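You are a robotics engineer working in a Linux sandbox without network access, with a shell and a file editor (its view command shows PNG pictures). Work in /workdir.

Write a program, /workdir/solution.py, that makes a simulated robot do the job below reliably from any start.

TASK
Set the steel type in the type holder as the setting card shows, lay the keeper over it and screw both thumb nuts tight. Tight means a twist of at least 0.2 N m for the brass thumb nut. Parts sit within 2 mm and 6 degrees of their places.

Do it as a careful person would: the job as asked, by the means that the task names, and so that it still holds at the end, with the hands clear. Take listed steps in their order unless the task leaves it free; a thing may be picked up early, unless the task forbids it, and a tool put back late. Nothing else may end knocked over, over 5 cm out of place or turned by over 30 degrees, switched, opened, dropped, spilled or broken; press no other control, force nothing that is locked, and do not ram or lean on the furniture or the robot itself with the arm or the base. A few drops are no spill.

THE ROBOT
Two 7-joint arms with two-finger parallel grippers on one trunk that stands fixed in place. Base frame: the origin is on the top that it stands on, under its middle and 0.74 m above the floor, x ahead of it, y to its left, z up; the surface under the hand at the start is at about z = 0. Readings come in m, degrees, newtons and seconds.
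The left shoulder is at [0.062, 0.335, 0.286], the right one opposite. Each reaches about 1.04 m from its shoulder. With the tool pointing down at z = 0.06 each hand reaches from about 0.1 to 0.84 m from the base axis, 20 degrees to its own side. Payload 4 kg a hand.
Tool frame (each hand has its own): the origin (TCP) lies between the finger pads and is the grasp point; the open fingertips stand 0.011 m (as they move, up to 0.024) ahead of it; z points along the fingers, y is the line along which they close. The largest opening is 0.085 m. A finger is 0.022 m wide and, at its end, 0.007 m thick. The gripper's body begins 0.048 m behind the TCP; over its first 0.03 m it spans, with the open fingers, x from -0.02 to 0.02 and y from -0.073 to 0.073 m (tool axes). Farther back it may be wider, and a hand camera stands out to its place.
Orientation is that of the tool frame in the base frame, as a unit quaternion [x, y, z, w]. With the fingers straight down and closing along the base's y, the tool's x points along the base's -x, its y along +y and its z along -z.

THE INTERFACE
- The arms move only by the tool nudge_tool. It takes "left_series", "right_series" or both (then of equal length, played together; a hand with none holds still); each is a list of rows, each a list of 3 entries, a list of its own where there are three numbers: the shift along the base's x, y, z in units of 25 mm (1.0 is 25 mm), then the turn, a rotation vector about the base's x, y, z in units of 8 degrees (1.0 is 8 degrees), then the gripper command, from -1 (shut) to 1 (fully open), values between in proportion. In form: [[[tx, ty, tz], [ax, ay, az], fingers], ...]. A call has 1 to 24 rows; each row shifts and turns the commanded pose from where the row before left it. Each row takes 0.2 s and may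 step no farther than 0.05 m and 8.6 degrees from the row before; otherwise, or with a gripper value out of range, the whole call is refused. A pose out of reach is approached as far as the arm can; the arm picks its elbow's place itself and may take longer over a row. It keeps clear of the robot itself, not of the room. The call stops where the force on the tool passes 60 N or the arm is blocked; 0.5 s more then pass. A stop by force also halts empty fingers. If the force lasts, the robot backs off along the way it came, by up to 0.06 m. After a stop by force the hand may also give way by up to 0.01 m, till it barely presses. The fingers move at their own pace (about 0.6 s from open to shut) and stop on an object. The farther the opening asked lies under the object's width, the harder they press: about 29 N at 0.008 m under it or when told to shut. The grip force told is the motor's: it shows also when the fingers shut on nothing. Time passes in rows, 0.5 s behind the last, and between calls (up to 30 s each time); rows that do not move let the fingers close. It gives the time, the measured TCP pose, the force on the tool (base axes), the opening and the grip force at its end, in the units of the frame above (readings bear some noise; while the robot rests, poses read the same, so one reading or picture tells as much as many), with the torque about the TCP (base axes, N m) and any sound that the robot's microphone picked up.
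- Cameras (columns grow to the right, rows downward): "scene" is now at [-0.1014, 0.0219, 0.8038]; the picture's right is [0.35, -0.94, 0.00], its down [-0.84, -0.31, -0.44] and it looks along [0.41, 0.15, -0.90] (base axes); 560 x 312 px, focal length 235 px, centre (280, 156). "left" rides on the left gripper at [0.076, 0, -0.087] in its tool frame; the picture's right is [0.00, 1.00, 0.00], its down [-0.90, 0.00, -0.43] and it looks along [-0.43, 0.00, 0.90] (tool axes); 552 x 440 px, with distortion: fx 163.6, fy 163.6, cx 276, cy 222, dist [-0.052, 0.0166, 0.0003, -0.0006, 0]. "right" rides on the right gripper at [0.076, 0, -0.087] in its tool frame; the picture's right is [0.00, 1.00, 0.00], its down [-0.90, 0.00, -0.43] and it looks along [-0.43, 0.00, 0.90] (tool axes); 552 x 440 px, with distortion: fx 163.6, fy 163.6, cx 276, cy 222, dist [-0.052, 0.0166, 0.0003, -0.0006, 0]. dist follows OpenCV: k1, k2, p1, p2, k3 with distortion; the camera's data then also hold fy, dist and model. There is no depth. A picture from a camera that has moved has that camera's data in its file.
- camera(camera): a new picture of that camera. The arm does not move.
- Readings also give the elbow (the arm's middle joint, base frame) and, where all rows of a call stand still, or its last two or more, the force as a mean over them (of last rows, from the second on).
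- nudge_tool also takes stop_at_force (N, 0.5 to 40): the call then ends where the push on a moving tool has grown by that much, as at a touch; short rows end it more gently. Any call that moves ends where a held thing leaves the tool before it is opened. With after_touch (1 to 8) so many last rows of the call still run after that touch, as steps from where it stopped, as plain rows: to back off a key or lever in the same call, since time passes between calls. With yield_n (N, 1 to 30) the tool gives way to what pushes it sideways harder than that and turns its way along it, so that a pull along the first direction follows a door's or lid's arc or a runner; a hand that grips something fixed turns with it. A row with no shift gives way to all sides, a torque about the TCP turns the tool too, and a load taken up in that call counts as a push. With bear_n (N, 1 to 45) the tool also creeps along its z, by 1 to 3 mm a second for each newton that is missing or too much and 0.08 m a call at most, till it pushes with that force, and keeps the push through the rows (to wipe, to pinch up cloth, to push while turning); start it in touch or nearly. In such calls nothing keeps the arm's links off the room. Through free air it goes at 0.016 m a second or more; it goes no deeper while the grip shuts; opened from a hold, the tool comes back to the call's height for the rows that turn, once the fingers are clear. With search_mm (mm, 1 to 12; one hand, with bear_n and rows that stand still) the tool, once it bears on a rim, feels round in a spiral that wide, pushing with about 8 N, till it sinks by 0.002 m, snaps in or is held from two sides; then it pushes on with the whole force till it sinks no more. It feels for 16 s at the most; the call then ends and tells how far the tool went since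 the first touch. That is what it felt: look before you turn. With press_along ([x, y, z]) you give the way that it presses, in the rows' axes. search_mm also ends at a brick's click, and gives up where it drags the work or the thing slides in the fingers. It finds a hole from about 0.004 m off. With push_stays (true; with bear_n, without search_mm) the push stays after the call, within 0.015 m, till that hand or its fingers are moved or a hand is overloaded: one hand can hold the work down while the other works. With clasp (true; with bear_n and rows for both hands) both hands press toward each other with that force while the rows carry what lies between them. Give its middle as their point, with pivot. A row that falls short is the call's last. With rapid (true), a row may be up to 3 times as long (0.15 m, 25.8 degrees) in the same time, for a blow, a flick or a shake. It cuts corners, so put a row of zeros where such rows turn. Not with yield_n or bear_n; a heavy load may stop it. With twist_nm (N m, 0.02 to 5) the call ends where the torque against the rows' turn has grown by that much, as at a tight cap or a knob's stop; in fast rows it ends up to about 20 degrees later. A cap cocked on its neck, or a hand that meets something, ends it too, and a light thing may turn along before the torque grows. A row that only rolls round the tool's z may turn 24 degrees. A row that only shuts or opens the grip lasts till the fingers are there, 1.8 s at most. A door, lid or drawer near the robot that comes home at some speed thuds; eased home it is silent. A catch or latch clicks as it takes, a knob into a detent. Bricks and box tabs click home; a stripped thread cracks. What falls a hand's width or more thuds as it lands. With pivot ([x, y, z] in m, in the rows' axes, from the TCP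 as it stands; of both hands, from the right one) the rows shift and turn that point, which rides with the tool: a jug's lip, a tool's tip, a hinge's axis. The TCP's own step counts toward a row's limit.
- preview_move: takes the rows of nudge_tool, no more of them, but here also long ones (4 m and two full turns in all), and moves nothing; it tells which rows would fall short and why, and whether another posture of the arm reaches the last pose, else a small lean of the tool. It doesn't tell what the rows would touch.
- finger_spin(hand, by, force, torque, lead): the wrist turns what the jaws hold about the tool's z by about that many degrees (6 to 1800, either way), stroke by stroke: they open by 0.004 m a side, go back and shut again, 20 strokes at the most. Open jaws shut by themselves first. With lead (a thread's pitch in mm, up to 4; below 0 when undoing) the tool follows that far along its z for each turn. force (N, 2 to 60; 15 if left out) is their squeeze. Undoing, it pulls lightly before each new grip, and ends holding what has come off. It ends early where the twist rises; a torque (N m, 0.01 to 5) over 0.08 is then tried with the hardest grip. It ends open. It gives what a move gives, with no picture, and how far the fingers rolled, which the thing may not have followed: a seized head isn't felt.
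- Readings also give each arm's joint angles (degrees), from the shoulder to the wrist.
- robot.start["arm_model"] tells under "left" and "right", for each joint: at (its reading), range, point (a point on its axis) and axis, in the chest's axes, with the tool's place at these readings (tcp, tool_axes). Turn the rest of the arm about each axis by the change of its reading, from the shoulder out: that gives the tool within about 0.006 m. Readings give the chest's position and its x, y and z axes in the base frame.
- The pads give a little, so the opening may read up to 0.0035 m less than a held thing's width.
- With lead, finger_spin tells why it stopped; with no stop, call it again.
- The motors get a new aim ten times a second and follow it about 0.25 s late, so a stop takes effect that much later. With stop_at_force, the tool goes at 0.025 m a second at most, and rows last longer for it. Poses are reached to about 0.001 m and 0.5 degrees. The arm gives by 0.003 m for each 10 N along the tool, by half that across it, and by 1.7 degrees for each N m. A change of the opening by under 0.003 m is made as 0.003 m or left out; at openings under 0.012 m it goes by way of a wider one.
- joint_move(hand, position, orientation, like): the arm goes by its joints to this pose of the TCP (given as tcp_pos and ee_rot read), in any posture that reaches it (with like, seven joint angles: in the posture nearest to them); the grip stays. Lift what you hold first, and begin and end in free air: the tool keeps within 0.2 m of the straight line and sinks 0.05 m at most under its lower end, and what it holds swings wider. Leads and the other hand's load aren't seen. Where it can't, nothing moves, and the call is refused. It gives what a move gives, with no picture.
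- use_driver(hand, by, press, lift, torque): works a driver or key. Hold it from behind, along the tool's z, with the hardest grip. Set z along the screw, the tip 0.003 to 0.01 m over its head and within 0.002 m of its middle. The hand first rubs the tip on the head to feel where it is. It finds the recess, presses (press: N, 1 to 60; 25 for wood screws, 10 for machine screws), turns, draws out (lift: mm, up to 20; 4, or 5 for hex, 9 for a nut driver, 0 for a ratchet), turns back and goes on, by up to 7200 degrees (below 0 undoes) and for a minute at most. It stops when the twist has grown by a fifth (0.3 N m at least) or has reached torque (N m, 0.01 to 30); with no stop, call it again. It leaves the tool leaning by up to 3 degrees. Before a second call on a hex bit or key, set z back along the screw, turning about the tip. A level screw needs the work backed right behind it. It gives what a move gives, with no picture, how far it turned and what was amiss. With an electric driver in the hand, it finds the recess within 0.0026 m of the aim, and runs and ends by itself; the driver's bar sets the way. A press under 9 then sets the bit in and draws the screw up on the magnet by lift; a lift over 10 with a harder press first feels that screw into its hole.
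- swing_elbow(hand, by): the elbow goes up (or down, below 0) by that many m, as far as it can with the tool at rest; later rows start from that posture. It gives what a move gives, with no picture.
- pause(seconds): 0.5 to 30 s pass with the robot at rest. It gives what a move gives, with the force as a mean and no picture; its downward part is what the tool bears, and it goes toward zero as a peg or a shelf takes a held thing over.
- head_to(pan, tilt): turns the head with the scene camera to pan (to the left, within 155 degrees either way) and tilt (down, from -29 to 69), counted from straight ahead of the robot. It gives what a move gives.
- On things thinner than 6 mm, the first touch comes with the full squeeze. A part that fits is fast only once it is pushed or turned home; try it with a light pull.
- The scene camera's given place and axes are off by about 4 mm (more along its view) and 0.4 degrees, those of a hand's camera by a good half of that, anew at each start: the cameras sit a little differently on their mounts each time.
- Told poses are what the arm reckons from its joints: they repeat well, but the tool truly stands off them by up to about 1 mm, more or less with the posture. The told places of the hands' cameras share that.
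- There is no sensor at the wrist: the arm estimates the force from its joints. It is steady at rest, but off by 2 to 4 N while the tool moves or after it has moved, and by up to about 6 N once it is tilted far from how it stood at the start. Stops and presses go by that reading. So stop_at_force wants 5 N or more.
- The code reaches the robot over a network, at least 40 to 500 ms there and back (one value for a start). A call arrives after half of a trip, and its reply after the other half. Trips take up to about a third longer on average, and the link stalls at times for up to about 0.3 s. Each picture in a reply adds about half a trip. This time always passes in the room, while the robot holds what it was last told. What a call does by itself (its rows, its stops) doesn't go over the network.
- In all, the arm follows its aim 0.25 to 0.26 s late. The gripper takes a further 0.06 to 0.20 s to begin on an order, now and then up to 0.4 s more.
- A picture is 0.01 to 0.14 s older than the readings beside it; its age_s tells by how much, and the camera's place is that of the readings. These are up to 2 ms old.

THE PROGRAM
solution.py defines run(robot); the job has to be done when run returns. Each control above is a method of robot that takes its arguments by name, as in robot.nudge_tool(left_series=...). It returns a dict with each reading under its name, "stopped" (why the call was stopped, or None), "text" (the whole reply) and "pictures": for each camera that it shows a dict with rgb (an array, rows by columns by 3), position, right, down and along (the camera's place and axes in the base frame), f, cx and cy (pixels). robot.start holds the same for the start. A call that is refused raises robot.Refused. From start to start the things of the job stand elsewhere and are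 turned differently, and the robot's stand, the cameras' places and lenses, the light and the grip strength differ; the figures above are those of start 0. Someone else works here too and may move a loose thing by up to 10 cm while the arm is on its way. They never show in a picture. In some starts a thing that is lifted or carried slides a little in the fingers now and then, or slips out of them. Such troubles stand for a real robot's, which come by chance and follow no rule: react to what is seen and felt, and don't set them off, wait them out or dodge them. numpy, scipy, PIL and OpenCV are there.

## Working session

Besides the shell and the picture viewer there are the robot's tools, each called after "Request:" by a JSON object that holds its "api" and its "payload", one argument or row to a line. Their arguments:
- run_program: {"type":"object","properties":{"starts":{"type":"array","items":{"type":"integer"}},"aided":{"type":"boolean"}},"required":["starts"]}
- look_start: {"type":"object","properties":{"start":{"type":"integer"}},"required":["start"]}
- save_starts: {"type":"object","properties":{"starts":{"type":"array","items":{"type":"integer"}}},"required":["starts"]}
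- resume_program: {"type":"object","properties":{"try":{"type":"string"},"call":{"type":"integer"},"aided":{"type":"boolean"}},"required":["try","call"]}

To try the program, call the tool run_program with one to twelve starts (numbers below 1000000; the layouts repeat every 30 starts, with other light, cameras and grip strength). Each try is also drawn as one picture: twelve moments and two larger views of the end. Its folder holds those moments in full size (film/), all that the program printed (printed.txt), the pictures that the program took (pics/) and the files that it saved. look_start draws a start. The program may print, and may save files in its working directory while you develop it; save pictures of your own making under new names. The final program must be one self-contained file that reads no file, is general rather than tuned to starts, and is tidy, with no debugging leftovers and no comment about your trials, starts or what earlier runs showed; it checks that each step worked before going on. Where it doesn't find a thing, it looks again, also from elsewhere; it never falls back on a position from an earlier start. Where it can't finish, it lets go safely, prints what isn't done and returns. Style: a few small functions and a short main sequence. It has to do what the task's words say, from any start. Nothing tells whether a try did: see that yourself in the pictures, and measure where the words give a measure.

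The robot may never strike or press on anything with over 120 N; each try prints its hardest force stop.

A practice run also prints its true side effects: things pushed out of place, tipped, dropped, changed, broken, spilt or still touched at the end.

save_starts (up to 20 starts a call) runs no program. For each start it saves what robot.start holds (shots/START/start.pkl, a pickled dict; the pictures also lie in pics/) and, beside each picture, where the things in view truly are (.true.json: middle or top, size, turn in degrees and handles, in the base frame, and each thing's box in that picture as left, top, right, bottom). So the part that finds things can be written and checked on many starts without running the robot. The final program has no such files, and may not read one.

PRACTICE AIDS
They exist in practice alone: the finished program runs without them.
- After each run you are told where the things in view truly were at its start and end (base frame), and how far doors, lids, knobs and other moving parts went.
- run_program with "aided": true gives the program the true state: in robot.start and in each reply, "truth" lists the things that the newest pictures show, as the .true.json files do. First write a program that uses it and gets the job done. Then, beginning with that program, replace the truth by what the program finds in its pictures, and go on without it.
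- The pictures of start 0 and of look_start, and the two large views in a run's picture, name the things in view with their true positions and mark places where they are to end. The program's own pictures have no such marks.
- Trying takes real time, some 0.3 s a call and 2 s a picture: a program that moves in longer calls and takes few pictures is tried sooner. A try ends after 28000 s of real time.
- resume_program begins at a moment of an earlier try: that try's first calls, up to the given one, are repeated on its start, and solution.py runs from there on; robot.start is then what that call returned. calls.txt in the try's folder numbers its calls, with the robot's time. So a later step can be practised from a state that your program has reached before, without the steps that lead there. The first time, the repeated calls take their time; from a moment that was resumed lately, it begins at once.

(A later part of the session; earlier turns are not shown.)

```bash
cd /workdir && cat src/motion.py
```

```text
"""Set steel type in its holder as the setting card shows, lay the keeper and screw both thumb nuts tight.

The hand cameras find the things, read the card and measure each part in the fingers before it is
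lowered. Every step is checked; a part that was moved or has fallen is looked for and taken again.
The main sequence is run(), at the end.
"""
from collections import namedtuple
from contextlib import suppress

import cv2
import numpy as np
from scipy.ndimage import gaussian_filter, gaussian_filter1d, map_coordinates
from scipy.optimize import least_squares, linear_sum_assignment
from scipy.spatial import cKDTree
from scipy.spatial.transform import Rotation


class Trouble(Exception):
    """A step did not work, but may if it is tried again."""


class DeadEnd(Exception):
    """The job cannot be finished."""


# ---------------------------------------------------------------- geometry
# Lengths are metres and angles degrees. A frame is a 4 x 4 matrix. A hand pose is
# (x, y, z, yaw, lean); a positive lean tips the fingers toward the hand camera's side.

UP, FLAT = np.array([0.0, 0.0, 1.0]), np.array([1.0, 1.0, 0.0])
inv, norm = np.linalg.inv, np.linalg.norm


def wrap(angle):
    return (angle + 180.0) % 360.0 - 180.0


def unit(v):
    return v / norm(v, axis=-1, keepdims=True)


def ramp(value, low, high):
    return np.clip((value - low) / (high - low), 0, 1)


def spin(yaw):
    return Rotation.from_euler("z", yaw, degrees=True).as_matrix()


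def frame(place, axes=np.eye(3)):
    result = np.eye(4)
    result[:3, :3], result[:3, 3] = axes, place
    return result


def flat_frame(x, y, z=0.0, yaw=0.0):
    return frame([x, y, z], spin(yaw))


def moved(start, by):
    """The frame shifted and, with six numbers, turned (rotation vector) in its own axes."""
    turn = Rotation.from_rotvec(by[3:6] if len(by) > 3 else [0, 0, 0], degrees=True)
    return start @ frame(by[:3], turn.as_matrix())


def place_points(where, points):
    return np.asarray(points, float) @ where[:3, :3].T + where[:3, 3]


def heading(where):
    return np.degrees(np.arctan2(where[1, 0], where[0, 0]))


def lattice(width, depth, cell):
    """Points on a plane, as rows from back to front and columns from left to right."""
    u = (np.arange(round(width / cell)) - (round(width / cell) - 1) / 2) * cell
    v = (np.arange(round(depth / cell)) - (round(depth / cell) - 1) / 2) * -cell
    return np.stack(np.broadcast_arrays(u[None], v[:, None], 0.0), -1)


def voxels(size, cell):
    """Points that fill a box round the origin, indexed by x, y and z."""
    counts = np.round(np.divide(size, cell))
    return np.stack(np.meshgrid(*[(np.arange(n) - (n - 1) / 2) * cell for n in counts], indexing="ij"), -1)


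def tool_axes(pose):
    angles = np.asarray(pose, float)[..., 3:5] + [0.0, 180.0]
    return Rotation.from_euler("ZY", angles, degrees=True).as_matrix()


def tool_frame(pose):
    return frame(pose[:3], tool_axes(pose))


def hand_pose(tool):
    yaw, lean = np.arctan2(-tool[0, 1], tool[1, 1]), np.arctan2(tool[2, 0], -tool[2, 2])
    return np.r_[tool[:3, 3], np.degrees([yaw, lean])]


def shifted(pose, by):
    return pose + np.r_[by, 0.0, 0.0]


def raised(pose, by):
    return shifted(pose, by * UP)


# ---------------------------------------------------------------- arms

WRIST = 0.3095                    # from the TCP back to the wrist joint
UPPER_ARM, FOREARM = 0.4208, 0.3143
REACH = (0.250, 0.722)            # usable distances from shoulder to wrist
FULL_OPENING = 0.085
TRAVEL_HEIGHT, CLUTTER_HEIGHT, OVER_BOARDS = 0.11, 0.041, 0.31
BACK_OF_BENCH = 0.61
PARKED_JOINTS = [-75, 15, 0, 88, 0, 77, 0]
COLUMNS = np.array([[0.06, 0.33, 0.054], [0.06, -0.33, 0.054], [-0.015, 0.0, 0.042]])   # x, y, radius
GAP = 0.018                       # how far a hand keeps from shoulders and boards, unless it has to work there
BERTH = 0.02                      # and how much farther from the boards when it only passes them
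ROLL, BOARDS = 5, 8               # the places of these two among the arm's limits
BODY_BALLS = np.array(            # x, y, z and radius in the tool frame, the wrist last
    [[0, .038, -.05, .024], [0, -.038, -.05, .024], [.072, 0, -.1, .03]]
    + [[0, 0, -back, .045] for back in (.1, .15, .2, .25, WRIST)])
FINGER_BALL = np.array([[0, 0, 0, .022]])
KEEPER_BALLS = np.array([[x, 0, .016, .022] for x in (-.105, -.05, 0, .05, .105)])
CAMERA_PLACE = np.array([0.076, 0.0, -0.087])
CAMERA_AXES = np.array([[0, -0.9, -0.43], [1, 0, 0], [0, -0.43, 0.9]])


def tip_ahead(opening):
    """How far the fingertips stand ahead of the TCP."""
    return 0.024 - 0.013 * ((opening + 0.012) / 0.097) ** 2


class Arm:
    def __init__(self, robot, side):
        self.robot, self.side = robot, side
        self.sign = 1 if side == "left" else -1
        self.shoulder = np.array([0.06, 0.33 * self.sign, 0.2857])
        self.reply = robot.start
        self.aim = self.tool
        self.opening = FULL_OPENING
        self.part = self.held = None      # the thing in the fingers, and its frame in the tool frame
        self.knocks = 0
        self.boards, self.clutter = cKDTree(np.zeros((0, 3))), cKDTree(np.zeros((0, 2)))
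        self.lens = Lens()

    def read(self, name):
        return np.array(self.reply[f"{self.side}_{name}"], float)

    @property
    def tool(self):
        """The measured tool frame."""
        return frame(self.read("tcp_pos"), Rotation.from_quat(self.read("ee_rot")).as_matrix())

    @property
    def width(self):
        return float(self.read("width"))

    @property
    def roll(self):
        """The wrist's last joint, counted the way of the yaw."""
        return -self.sign * self.read("joint angles")[6]

    @property
    def off_aim(self):
        miss = inv(self.aim) @ self.tool
        return norm(miss[:3, 3]) > 0.006 or Rotation.from_matrix(miss[:3, :3]).magnitude() > np.radians(6)

    @property
    def knocked(self):
        """Whether the last move ended hard against something."""
        return any(words in (self.reply["stopped"] or "") for words in ("passed its limit", "was blocked"))

    @property
    def pose(self):
        """The commanded hand pose."""
        return hand_pose(self.aim)

    @property
    def load_height(self):
        """The height of the held part's underside."""
        return Thing(self.part.shape, self.tool @ self.held).lowest

    @property
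    def bent_back(self):
        """Whether the wrist has flipped over, which narrows its range."""
        return self.read("joint angles")[5] < 0

    # -- reach

    def to_polar(self, pose):
        """Bearing and distance of the wrist, height, the camera's turn from outward, lean."""
        out = pose[:2] - WRIST * tool_axes(pose)[:2, 2] - self.shoulder[:2]
        bearing = np.degrees(np.arctan2(out[1], out[0]))
        return np.array([bearing, np.hypot(*out), pose[2], wrap(pose[3] + 180 - bearing), pose[4]])

    def from_polar(self, polar):
        bearing, radius, z, turn, lean = np.moveaxis(np.asarray(polar, float), -1, 0)
        pose = np.stack([radius * np.cos(np.radians(bearing)), radius * np.sin(np.radians(bearing)),
                         z, turn + bearing - 180, lean], -1)
        pose[..., :2] += self.shoulder[:2] + WRIST * tool_axes(pose)[..., :2, 2]
        return pose

    def posture(self, poses):
        """Slope of the upper arm, bend and roll of the wrist and the bend's downward part, with the elbow up."""
        axes = tool_axes(poses)
        span = poses[:, :3] - WRIST * axes[:, :, 2] - self.shoulder
        length = norm(span, axis=1, keepdims=True)
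        along = (UPPER_ARM ** 2 - FOREARM ** 2 + length ** 2) / (2 * length)
        rise = unit(UP - unit(span) * unit(span)[:, 2:])
        elbow = unit(span) * along + rise * np.sqrt(np.maximum(UPPER_ARM ** 2 - along ** 2, 0))
        fore = np.einsum("ni,nij->nj", unit(span - elbow), axes)
        under_forearm = np.cross(unit(np.cross(UP, span)), unit(span - elbow))
        return np.degrees([np.arctan2(elbow[:, 2], np.sum(elbow[:, :2] * unit(span[:, :2]), axis=1)),
                           np.arccos(np.clip(fore[:, 2], -1, 1)), np.arctan2(fore[:, 1], fore[:, 0]),
                           np.arcsin(np.clip(np.sum(axes[:, :, 2] * under_forearm, axis=1), -1, 1))])

    def room(self, poses, gap=GAP):
        """For each pose, the room to each of the arm's limits and obstacles; a degree counts as 1 mm."""
        poses = np.atleast_2d(poses)
        shape = np.r_[KEEPER_BALLS if self.part and self.part.shape is KEEPER else FINGER_BALL, BODY_BALLS]
        balls, radius = poses[:, None, :3] + np.einsum("nij,bj->nbi", tool_axes(poses), shape[:, :3]), shape[:, 3]
        span = balls[:, -1] - self.shoulder
        slope, bend, roll, dip = self.posture(poses)
        forearm = self.shoulder[:2] + np.linspace(0.3, 1, 8)[:, None, None] * span[:, :2]
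        columns = norm(balls[:, :, None, :2] - COLUMNS[:, :2], axis=-1) - COLUMNS[:, 2]
        columns[:, -len(BODY_BALLS):, :2] -= gap
        boards = self.boards.query(balls, distance_upper_bound=0.15)[0]
        body, girth = balls[:, -len(BODY_BALLS):], BODY_BALLS[:, 3]
        clutter = np.hypot(self.clutter.query(body[..., :2], distance_upper_bound=0.08)[0],
                           np.maximum(body[..., 2] - CLUTTER_HEIGHT, 0))
        return np.c_[norm(span, axis=1) - REACH[0], REACH[1] - norm(span, axis=1),
                     np.c_[81 - slope, dip - 6, 112 - bend, 158 - abs(roll)] / 1000,
                     np.min(np.minimum(clutter, body[..., 2] - 0.008) - girth, axis=1),
                     np.min(columns.min(2) - radius, axis=1), np.min(boards - radius, axis=1) - 0.012 - gap,
                     norm(forearm - COLUMNS[2, :2], axis=-1).min(0) - 0.085,
                     BACK_OF_BENCH - np.max(balls[..., 0] + radius, axis=1)]

    def margin(self, poses, gap=GAP):
        """The least room over the last but one axis of an array of poses."""
        poses = np.asarray(poses, float)
        return self.room(poses.reshape(-1, 5), gap).reshape(poses.shape[:-2] + (-1,)).min(-1)

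    def route(self, start, goal, detour=0):
        """Poses from start to goal that swing round the shoulder and keep clear, or None.

        Ever wider ways are tried, from the given one on.
        """
        a, b = self.to_polar(start), self.to_polar(goal)
        if abs(a[3]) > 120 and np.array_equal(start, self.pose):
            a[3] += 360 * np.round((self.roll - a[3]) / 360)
        ends = np.array([start, goal])
        at_ends = self.room(ends) - 0.002
        floor = np.minimum(0.0, at_ends.min(0))
        floor[ROLL] = -1.0 if abs(a[3]) > 150 else floor[ROLL]
        chance = np.random.default_rng(0)
        for attempt in range(detour, 400):
            stops = [a, b]
            if attempt:
                shift = chance.normal(size=5) * [12, 0.05, 0.08, 25, 8] * min(2.0, attempt / 40)
                shift[2] = abs(shift[2])
                stops[1:1] = a + (b - a) * np.sort(chance.random((2, 5 if attempt % 2 else 1)), axis=0) + shift
            poses = self.from_polar(np.vstack([
                np.linspace(p, q, 2 + int(np.max(abs(q - p) / [4, .03, .03, 7, 5])))[1:]
                for p, q in zip(stops, stops[1:])]))
            room = self.room(poses)
            berth = np.min(at_ends[:, BOARDS] + 0.15 * norm(poses[:, None, :3] - ends[:, :3], axis=-1), axis=1)
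            if np.all(room >= floor) and np.all(room[:, BOARDS] >= np.minimum(berth, BERTH)):
                return poses
        return None

    def viewpoints(self, points, toward=UP, nearest=0.15, like=None, offsets=np.zeros((1, 3)), share=1.0):
        """Poses that show a share of these points from a direction: the handiest or the most alike first.

        The camera stands on that line of sight through the points' middle, or at one of the offsets from it.
        """
        yaw, lean, distance, offset = (grid.ravel() for grid in np.meshgrid(
            np.arange(-180, 180, 15), np.arange(-45, 46, 7.5), nearest + np.arange(0, 0.25, 0.02), range(len(offsets))))
        poses = np.c_[np.zeros((len(yaw), 3)), yaw + (0 if like is None else like[3]), lean]
        axes = tool_axes(poses)
        eyes = np.mean(points, axis=0) + distance[:, None] * toward + offsets[offset]
        poses[:, :3] = eyes - axes @ CAMERA_PLACE
        camera = self.robot.start["pictures"][self.side]
        pixels = to_pixels(camera, *np.moveaxis((points - eyes[:, None]) @ axes @ CAMERA_AXES, -1, 0))
        central = norm(pixels - [camera["cx"], camera["cy"]], axis=-1) < 205
        shown = np.mean(in_picture(camera, pixels, 0.0) & central, axis=1)
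        cost = 600 * distance + 200 * norm(offsets[offset], axis=1) + 90 * (1 - shown) + (
            0.4 * abs(lean) + 0.15 * abs(self.posture(poses)[2]) if like is None
            else 2.5 * abs(yaw) + 1.5 * abs(lean - like[4]))
        lowest = TRAVEL_HEIGHT if self.part else 0.085
        order = np.argsort(cost)
        poses = poses[order[((shown >= share) & (poses[:, 2] > lowest))[order]]]
        return poses[self.room(poses).min(1) > 0.004] if len(poses) else poses

    # -- moves

    def rows(self, poses, step, turn=8.0):
        rows, last = [], self.aim
        grip = float(np.clip(2 * self.opening / FULL_OPENING - 1, -1, 1))
        for tool in map(tool_frame, np.atleast_2d(poses)):
            shift = tool[:3, 3] - last[:3, 3]
            twist = Rotation.from_matrix(tool[:3, :3] @ last[:3, :3].T).as_rotvec(degrees=True)
            n = 1 + int(max(norm(shift) / step, norm(twist) / turn) - 1e-6)
            rows += [[(shift / n / 0.025).tolist(), (twist / n / 8).tolist(), grip]] * n
            last = tool
        return rows

    def in_reach(self, poses):
        """Ask the robot whether it can follow these poses from where it is."""
        poses = poses[np.unique(np.linspace(0, len(poses) - 1, 24).round().astype(int))]
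        try:
            reply = self.robot.preview_move(**{f"{self.side}_series": self.rows(poses, 10.0, 360.0)})
        except self.robot.Refused:
            return True
        return "fall short" not in reply["text"]

    def play(self, rows, **options):
        """Run rows; returns False if the robot stopped early."""
        for first in range(0, len(rows), 24):
            batch = rows[first:first + 24]
            self.reply = self.robot.nudge_tool(**{f"{self.side}_series": batch}, **options)
            for shift, twist, _ in batch:
                turn = Rotation.from_rotvec(np.multiply(twist, 8), degrees=True).as_matrix()
                self.aim = frame(self.aim[:3, 3] + np.multiply(shift, 0.025), turn @ self.aim[:3, :3])
            stopped = self.reply["stopped"]
            if self.off_aim and not stopped:      # the arm may just be late
                self.reply = self.robot.pause(seconds=1.5)
            if stopped or self.off_aim:
                if options:
                    self.aim[2, 3] = self.tool[2, 3]
                else:
                    self.aim = self.tool
                if stopped and "left the tool" in stopped:
                    raise Trouble("a part slipped out of the fingers")
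                self.knocks += self.knocked
                if self.knocked and self.knocks > 2:
                    raise DeadEnd(f"the {self.side} hand keeps running into something")
                return False
        return True

    def go(self, poses, step=0.045):
        """Follow poses; where the arm falls short in free air, it goes on from the nearest of them."""
        poses = np.atleast_2d(poses)
        for _ in range(3):
            if self.play(self.rows(poses, step)):
                return
            if self.reply["stopped"] or norm(self.read("ft_force")) > 12:
                break
            poses = poses[np.argmin(norm(wrap(poses - self.pose) * [1, 1, 1, 0.005, 0.005], axis=1)):]
        if self.knocked:
            self.rise_to(OVER_BOARDS, 0.01)
        raise Trouble(f"the {self.side} arm does not get through")

    def try_travel(self, goal):
        """Go to a pose if the robot finds a whole way there open; returns whether it did."""
        self.rise_to(min(TRAVEL_HEIGHT, goal[2]))
        for detour in (0, 40, 80):
            way = self.route(self.pose, goal, detour)
            if way is not None and self.in_reach(way):
                self.go(way)
                return True
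        return False

    def travel(self, goal):
        if not self.try_travel(goal):
            way = self.route(self.pose, goal)
            if way is None:
                raise Trouble(f"no clear way for the {self.side} hand")
            self.go(way)

    def rise_to(self, z, step=0.02):
        """Lift the hand straight up or, where the arm cannot do that, slantwise to where it has more room."""
        if self.pose[2] > z - 0.001 or self.play(self.rows(raised(self.pose, z - self.pose[2]), step)):
            return
        top, free = raised(self.pose, z - self.pose[2]), self.pose[2] > 0.07
        tops = np.array([[shifted(top, free * aside[:3])] for far in (0.03, 0.05) for aside in circle(far, 0, 12)])
        tops = tops[np.argsort(-self.margin(tops))[:12]]
        self.play(self.rows(next(filter(self.in_reach, tops), top), step))
        if self.pose[2] < min(z, TRAVEL_HEIGHT) - 0.01:
            raise Trouble(f"the {self.side} hand cannot be lifted")

    def steer(self, point, goal, heights):
        """Lower a point that rides with the tool over a goal, correcting by the measured pose."""
        for step, height in enumerate(heights + heights[-1:] * 3):
            miss = goal - place_points(self.tool, point)
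            if step >= len(heights) and norm(miss[:2]) < 0.0005:
                break
            self.go(shifted(self.pose, miss * ([0.5, 0.5, 1] if step else [0.8, 0.8, 1]) + height * UP), 0.008)

    def feel_down(self, z, force=7.0):
        """Gently lower the held part till its underside is at a height, or it meets something."""
        for _ in range(3):
            before = self.load_height
            arrived = self.play(self.rows(raised(self.pose, z - before), 0.002), stop_at_force=force)
            if arrived or self.load_height < z + 0.001 or before - self.load_height < 0.001:
                break

    def feel_round(self):
        """Bear down lightly and feel in a spiral till the held part sinks."""
        self.play([[[0, 0, 0], [0, 0, 0], -1]] * 2, bear_n=8, search_mm=4, press_along=[0, 0, -1])
        self.aim = self.tool

    def set_opening(self, opening):
        self.opening = opening
        self.play(self.rows(self.pose, 1.0))
        return self.width

    def park(self):
        """Go to the side of the bench and put the wrist and the elbow in order there."""
        home = self.from_polar([75.0 * self.sign, 0.42, OVER_BOARDS, 0.0, 0.0])
        if self.bent_back:
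            self.travel(self.from_polar([75.0 * self.sign, 0.42, 0.42, 0.0, 50.0]))
            with suppress(self.robot.Refused):
                self.reply = self.robot.joint_move(hand=self.side, position=home[:3].tolist(), like=PARKED_JOINTS,
                                                   orientation=Rotation.from_matrix(tool_axes(home)).as_quat().tolist())
                self.aim = tool_frame(home)
        self.travel(home)
        if abs(self.read("joint angles")[2]) > 25:
            self.reply = self.robot.swing_elbow(hand=self.side, by=0.3)

    def look(self):
        self.reply = self.robot.pause(seconds=0.5)
        picture = self.robot.camera(camera=self.side)["pictures"][self.side]
        return View(picture, self.lens, self.tool, self.width)
```

```bash
cd /workdir && cat src/handling.py
```

```text
# ---------------------------------------------------------------- taking and placing

Way = namedtuple("Way", "cost pick start width opening arm place goal", defaults=[None] * 3)
LIFT = 0.06
FAINT_FIT = 0.35                  # how much must be seen of the outline of a nut that mirrors the dark gripper
AIM_FIT = 0.72                    # and of the outline of what a part is to be set on
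STEEPEST = 0.72                   # the sine of the steepest line along which a part can be pinched

# Pinches: turn of the hand on the part, depth of the fingertips under its top, its width there, play, cost.
PINCHES = {
    TYPE: [(turn, 0.008, 0.012, 0.009, 18) if turn % 180 else (turn, 0.018, 0.017, 0.015, 0)
           for turn in range(0, 360, 90)],
    KEEPER: [(turn, depth, 0.034, play, cost) for turn in (0, 180)
             for depth, play, cost in ((0.008, 0.016, 0), (0.008, 0.008, 20), (0.004, 0.012, 60))],
    NUT: [(turn, 0.0095, 0.027, play, cost) for turn in range(0, 360, 18) for play, cost in ((0.016, 0), (0.008, 20))]}
WAIST = {TYPE: 0.018, KEEPER: 0.0025, NUT: 0.011}      # where along its axis a fallen part is taken
SEAT_LEANS, TURNING_LEANS = {TYPE: range(-36, 37, 4), KEEPER: [0], NUT: [0]}, range(-64, 65, 8)
# Heights of a part's underside: where it meets its seat, under which it has likely and surely entered, the lowest.
ENTRY = {TYPE: (0.0228, 0.0195, 0.018, 0.014), KEEPER: (0.053, 0.04, 0.04, 0.034), NUT: (0.053, 0.0512, 0.0495, 0.044)}
SPIN_STROKE = [-45, -90, -135, -175]


def finger_points(pose, opening):
    """Points on the outside of the fingers."""
    return place_points(tool_frame(pose), [
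        [x, side * (opening / 2 + out), tip_ahead(opening) - back] for x in (-0.011, 0, 0.011) for side in (-1, 1)
        for back, out in ((0, 0), (0, 0.008), (0.012, 0.014), (0.025, 0.02), (0.04, 0.03))])


def squared_up(part, across):
    """A part's frame once pads that close along a direction have levelled that, and the hand's yaw for it."""
    return turned(part, across, across * FLAT), np.degrees(np.arctan2(-across[0], across[1]))


def grips(part, leans):
    """The proper pinches of a part with these leans of the hand."""
    floor, ways = 0.001 + (0.0 if part.shape is KEEPER else max(0.0, part.lowest)), []
    for turn, depth, width, play, cost in PINCHES[part.shape]:
        across = part.where[:3, :3] @ spin(turn)[:, 1]
        if abs(across[2]) > STEEPEST:
            continue
        start, yaw = squared_up(part, across)
        height, under, inward = ((part.shape.size[2] - depth, 0, 1e-4) if part.upright
                                 else (WAIST[part.shape], 0.006, 1.5e-4))
        for lean in leans:
            pose, side = np.r_[place_points(start, height * UP) - under * UP, yaw, lean], np.sign(lean)
            corner = side * spin(yaw)[:, 0] * (0.011 - inward * abs(lean))      # the pads' lowest corner
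            pose = shifted(pose, corner + tool_axes(pose) @ [0.011 * side, 0, -tip_ahead(width)])
            pose[2] += max(0.0, floor - finger_points(pose, width)[:, 2].min())
            ways.append(Way(cost + 100 * abs(across[2]), pose, start, width, width + play))
    return ways


def odd_grips(part, chance):
    """Pinches for a part in a tight place: along any of its axes, off its middle, shallow or with little play."""
    points = place_points(part.where, [point * [1, 1, height] for point in part.shape.outline[:, :3]
                                       for height in np.linspace(0, 1, 14)])
    lines = [(spin(pinch[0])[:, 1], pinch[2]) for pinch in PINCHES[part.shape]]
    lines += [(side * UP, part.shape.size[2]) for side in (-1, 1)]
    lines = [(across, width) for line, width in lines if abs((across := part.where[:3, :3] @ line)[2]) < STEEPEST]
    ways = []
    for _ in range(3000):
        (across, width), tip = lines[chance.integers(len(lines))], points[chance.integers(len(points))]
        start, yaw = squared_up(part, across)
        pose = np.r_[tip + spin(yaw)[:, 0] * chance.uniform(-0.008, 0.008), yaw, chance.normal(0, 18)]
        x, y, z = place_points(inv(tool_frame(pose)), points).T
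        pose = shifted(pose, tool_axes(pose) @ [0, (y.min() + y.max()) / 2, -tip_ahead(width)])
        under_pads, play = (abs(x) < 0.009) & (z < -0.003), chance.uniform(0.005, 0.014)
        pinched = under_pads.any() and np.ptp(y[under_pads]) > np.ptp(y) - 0.0005
        if pinched and finger_points(pose, width)[:, 2].min() > 0:
            off_middle = abs(np.mean(x)) / part.shape.size.max() ** 0.5
            cost = 400 * off_middle + 5000 * max(0, 0.009 + z[under_pads].min()) + 3000 * (0.014 - play)
            ways.append(Way(cost, pose, start, width, np.ptp(y) + play))
    return ways


def rail_grips(keeper):
    """Pinches of one of the keeper's two rails, with a finger in the slot between them."""
    return [way._replace(pick=shifted(way.pick, tool_axes(way.pick) @ [0, aside, -0.0023]), width=0.01, opening=0.016)
            for way in grips(keeper, [-16, 0, 16]) for aside in (-0.012, 0.012)]


def placings(held, goals):
    """Those of some frames to which a hand can bring what it holds, each with the hand's pose there."""
    tools = np.reshape(goals, (-1, 4, 4)) @ inv(held)
    usable = (abs(tools[:, 2, 1]) < 0.1) & (tools[:, 2, 2] < -0.35)
    return [(goals[i], hand_pose(tools[i])) for i in np.flatnonzero(usable)]


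def options(bench, part, goals, pinches):
    """The ways to take a part to one of some frames with the best of these pinches, the best first."""
    reach = part.shape.size.max() / 2 + 0.08
    others = [other for other in bench.others(bench.in_work)
              if other is not part and other.distance(part.middle) < reach]
    clear, ways = [], []
    for way in pinches:
        fingers = np.vstack([finger_points(way.pick, opening) for opening in (way.opening, way.width)])
        gap = min((other.distance(fingers).min() for other in others), default=1.0)
        if gap > 0:
            clear.append(way._replace(cost=way.cost + 5000 * max(0, 0.006 - gap)))
    for way in sorted(clear, key=lambda way: way.cost + bench.chance.random())[:120]:
        ways += [way._replace(cost=way.cost + max(abs(way.pick[4]), abs(place[4])), place=place, goal=goal)
                 for goal, place in placings(inv(tool_frame(way.pick)) @ way.start, goals)]
    if not ways:
        return []
    stations = np.array([[way.pick, way.place] for way in ways])
    strokes = SPIN_STROKE if part.shape is NUT and goals[0][2, 3] > KEEPER_SEATED else []
    poses = np.hstack([stations, raised(stations, LIFT)] + [stations[:, 1:] + [0, 0, 0, turn, 0] for turn in strokes])
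    found = []
    for arm in bench.arms:
        rolls = abs(arm.posture(poses.reshape(-1, 5))[2]).reshape(len(ways), -1).max(1)
        found += [way._replace(arm=arm, cost=way.cost + 1500 * max(0, 0.012 - margin) + 0.15 * max(0, roll - 90))
                  for way, margin, roll in zip(ways, arm.margin(poses, 0.0), rolls) if margin > 0]
    return sorted(found, key=lambda way: way.cost)


def approach(bench, ways):
    """Bring a hand over a part by the first way that the arm can follow to its end; None if there is none."""
    for way in ways[:25]:
        arm = way.arm
        bench.use(arm)
        arm.rise_to(TRAVEL_HEIGHT)
        there, on = arm.route(arm.pose, over(way.pick)), arm.route(over(way.pick), over(way.place))
        if there is not None and on is not None and arm.in_reach(
                np.vstack([there[::3], there[-1], way.pick, there[-1], on[::3], on[-1], way.place])):
            arm.opening = way.opening
            arm.go(there)
            return way
    return None


def over(pose):
    return raised(pose, max(LIFT, TRAVEL_HEIGHT - pose[2]))


def trace(views, shape, where, spread, held=False, hidden_by=()):
    """Like align, for close pictures: the shape's edges are sought farther off if they fit clearly better there."""
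    outline = shape.outline
    for other in hidden_by:
        outline = outline[other.distance(place_points(where, outline[:, :3])) > 0.008]
    fits = {reach: align(views, shape.edge, outline, where, spread, reach, held) for reach in (3.0, 7.0, 14.0)}
    return fits[max(fits, key=lambda reach: fits[reach][1] - 0.005 * reach)]


def confirm(view, part):
    """A part's frame as a close picture shows it; None if it is not there."""
    if part.shape is TYPE:
        likeness, where = find_glyph(view, part.glyph, part.where, 0.005)
        return where if likeness > SAME_GLYPH else None
    where, fit = trace([view], part.shape, part.where, FLAT_SPREAD)
    return where if fit > (FAINT_FIT if part.shape is NUT else KEEPER.fit) else None


def grasp(part, way):
    """Close the fingers on the part under the hand."""
    arm = way.arm
    arm.go(raised(way.pick, 0.035), 0.0125)
    where = confirm(arm.look(), Thing(part.shape, way.start, part.glyph)) if part.upright else way.start
    if where is None:
        raise Trouble(f"the {part.shape.name} is no longer where it was")
    pick, part.where = hand_pose(where @ inv(way.start) @ tool_frame(way.pick)), where
    arm.go(raised(pick, 0.03), 0.008)
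    arm.steer(np.zeros(3), pick[:3], [0.02, 0.008, 0.0])
    held = inv(arm.tool) @ part.where
    if abs(arm.set_opening(0.0) - way.width) > 0.004:
        raise Trouble(f"the fingers did not close on the {part.shape.name}")
    arm.part, arm.held = part, held


def see_held(views, part, held):
    """How a part sits in the fingers, as a frame in the tool frame; None if that cannot be seen."""
    if part.shape is TYPE:
        return see_held_type(views, part.glyph, held)
    spread = [0.002, 0.001, 0.002, 1, 3, 1] if part.shape is KEEPER else [0.001, 0.001, 0.001, 0, 0, 0]
    seen, fit = trace(views, part.shape, held, spread, held=True)
    if part.shape is NUT:         # the pads centre it, even where it is too dark to be seen
        return seen if fit > FAINT_FIT else held
    return seen if fit > KEEPER.fit else None


def take_aim(bench, arm, base, seat):
    """Measure the held part and what it is to go on in the same two pictures."""
    middles = arm.viewpoints(base.corners(0.006), UP, 0.13, hand_pose(base.where @ seat @ inv(arm.held)),
                             np.linspace(-0.108, 0.108, 7)[:, None] * base.where[:3, 0], share=0.5)
    pairs = [[shifted(middle, side * tool_axes(middle)[:, 1]) for side in (-0.04, 0.04)] for middle in middles[:200]]
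    for pair in [pair for pair in pairs if arm.margin(pair) > 0][:12:3]:
        views = [arm.look() for side in pair if arm.try_travel(side)]
        if arm.width < 0.006:
            raise Trouble("a part slipped out of the fingers")
        if len(views) < 2:
            continue
        where, fit = trace(views, base.shape, base.where, [0.003, 0.003, 0.001, 0, 0, 1],
                           hidden_by=[nut for nut in bench.nuts if base.bears(nut)])
        held = see_held(views, arm.part, arm.held)
        if fit <= max(base.shape.fit, AIM_FIT):
            find_again(bench, bench.holder, views)
        elif held is not None:
            bench.shift(base, where)
            arm.held = held
            return
    raise Trouble(f"the {arm.part.shape.name} in the hand and the {base.shape.name} cannot be made out")


def hover(arm, goal):
    """Bring the held part to just above a frame."""
    arm.travel(raised(hand_pose(goal @ inv(arm.held)), 0.045))
    arm.steer(arm.held[:3, 3], goal[:3, 3], [0.027, 0.012, 0.003])


def insert(bench, arm, base, goal):
    """Lower the held part onto its seat on the base till it has entered."""
    seat = inv(base.where) @ goal
    arm.rise_to(over(arm.pose)[2])
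    arm.travel(over(hand_pose(goal @ inv(arm.held))))
    mouth, likely, surely, lowest = ENTRY[arm.part.shape]
    for _ in range(3):
        take_aim(bench, arm, base, seat)
        goal = base.where @ seat
        hover(arm, moved(goal, (mouth - goal[2, 3]) * UP))
        arm.feel_down(lowest)
        if arm.load_height > surely:
            arm.feel_round()
        if arm.load_height < likely:
            arm.part.where = goal
            return
        arm.go(raised(arm.pose, 0.045), 0.01)
    raise Trouble(f"the {arm.part.shape.name} does not go onto its seat")


def let_go(arm):
    arm.set_opening(arm.width + 0.011)
    arm.part = None
    arm.rise_to(arm.pose[2] + 0.045, 0.015)


def free_spots(bench, part):
    """Frames in which a part can stand on the bare mat, the nearest to the holder first."""
    places = lattice(0.48, 1.2, 0.04).reshape(-1, 3) + MIDDLE
    places = places[np.argsort(norm(places - bench.holder.place, axis=1))]
    spots = [flat_frame(*place, yaw) for place in places for yaw in range(0, 360, 45)]
    rims = np.array([place_points(spot, part.shape.outline[::3, :3])[:, :2] for spot in spots])
    return [spot for spot, room in zip(spots, bench.arms[0].clutter.query(rims)[0].min(1)) if room > 0.04][:600:5]


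def on_its_side(shape, spot):
    """The frames in which a shape lies on a spot, tipped over to the front."""
    tipped = moved(moved(spot, shape.size[2] / 2 * np.array([0, 1, 0])), [0, 0, 0, 90, 0, 0])
    sides = [moved(tipped, [0, 0, 0, 0, 0, turn]) for turn in sorted({pinch[0] for pinch in PINCHES[shape]})]
    return [frame(-Thing(shape, side).lowest * UP) @ side for side in sides]


def as_held(arm, spot):
    """The frame in which the held part meets a spot when the hand points straight down."""
    where = spot @ frame(np.zeros(3), tool_axes(np.zeros(5)) @ arm.held[:3, :3])
    return frame(-Thing(arm.part.shape, where).lowest * UP) @ where


def put_down(arm, spots):
    """Set the held part down in the first of these frames that the arm can reach."""
    arm.rise_to(over(arm.pose)[2])
    for spot, place in placings(arm.held, spots):
        if arm.margin([place, over(place)], 0.0) > 0 and arm.try_travel(over(place)):
            lowest = min(0.0, finger_points(place, arm.width)[:, 2].min())
            hover(arm, frame((0.005 - lowest) * UP) @ spot)
            arm.feel_down(-0.006, 5.0)
            arm.part.where = spot
            return let_go(arm)
    raise Trouble(f"there is no free spot for the {arm.part.shape.name}")


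def stopovers(bench, part, goals):
    """Frames on the mat that bring a part nearer to its goals, with the pinches to take it there; the best first."""
    def leads_on(where, onward, leans):
        there = Thing(part.shape, where)
        return bool(options(bench, there, onward, grips(there, leans)))

    shape, spots, proper = part.shape, free_spots(bench, part), grips(part, TURNING_LEANS)
    handy = [spot for spot in spots if leads_on(spot, goals[::3], [0])]
    yield handy, proper
    if part.where[2, 2] > STEEPEST or shape is KEEPER:
        yield handy, odd_grips(part, bench.chance)
        yield spots, proper + odd_grips(part, bench.chance) + (rail_grips(part) if shape is KEEPER else [])
        return
    yield spots, proper
    lying = []
    for sides in (on_its_side(shape, spot) for spot in spots):
        if all(leads_on(side, spots[::4], [-40, -32, 48]) for side in sides[:2]):
            lying += sides
    yield lying, proper
    upside_down = [moved(spot, [0, 0, shape.size[2], 180, 0, 0]) for spot in spots]
    yield lying if part.where[2, 2] > -STEEPEST else upside_down, odd_grips(part, bench.chance)


def fetch(bench, part, goals, base):
    """Take a part and lower it onto one of some frames on the base; returns the arm that still holds it.

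    A part that cannot go there from where it lies is first moved to a free spot and stood up.
    """
    for _ in range(5):
        bench.take_up(part)
        upright = part.upright
        way = upright and approach(bench, options(bench, part, goals, grips(part, SEAT_LEANS[part.shape])))
        if way:
            grasp(part, way)
            insert(bench, way.arm, base, way.goal)
            return way.arm
        for spots, pinches in stopovers(bench, part, goals):
            way = approach(bench, options(bench, part, spots, pinches))
            if way:
                break
        else:
            break
        grasp(part, way)
        put_down(way.arm, [way.goal] + spots)
        if not (upright and part.upright):
            look_for(bench, part)
    raise Trouble(f"no hand can take the {part.shape.name} to its place")


def clear_hand(bench):
    """After a mishap, put down what is still held and lift the hand clear."""
    arm = bench.busy
    if arm is None:
        return
    arm.reply = bench.robot.pause(seconds=1.0)
    if arm.part and arm.width > 0.006:
        spots = free_spots(bench, arm.part)
        sides = [side for spot in spots for side in on_its_side(arm.part.shape, spot)]
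        put_down(arm, spots + sides + [as_held(arm, spot) for spot in spots])
    elif arm.part:
        arm.part.where, arm.part = arm.tool @ arm.held, None
    if not arm.opening:
        arm.set_opening(arm.width + 0.011)
    arm.rise_to(TRAVEL_HEIGHT)
```

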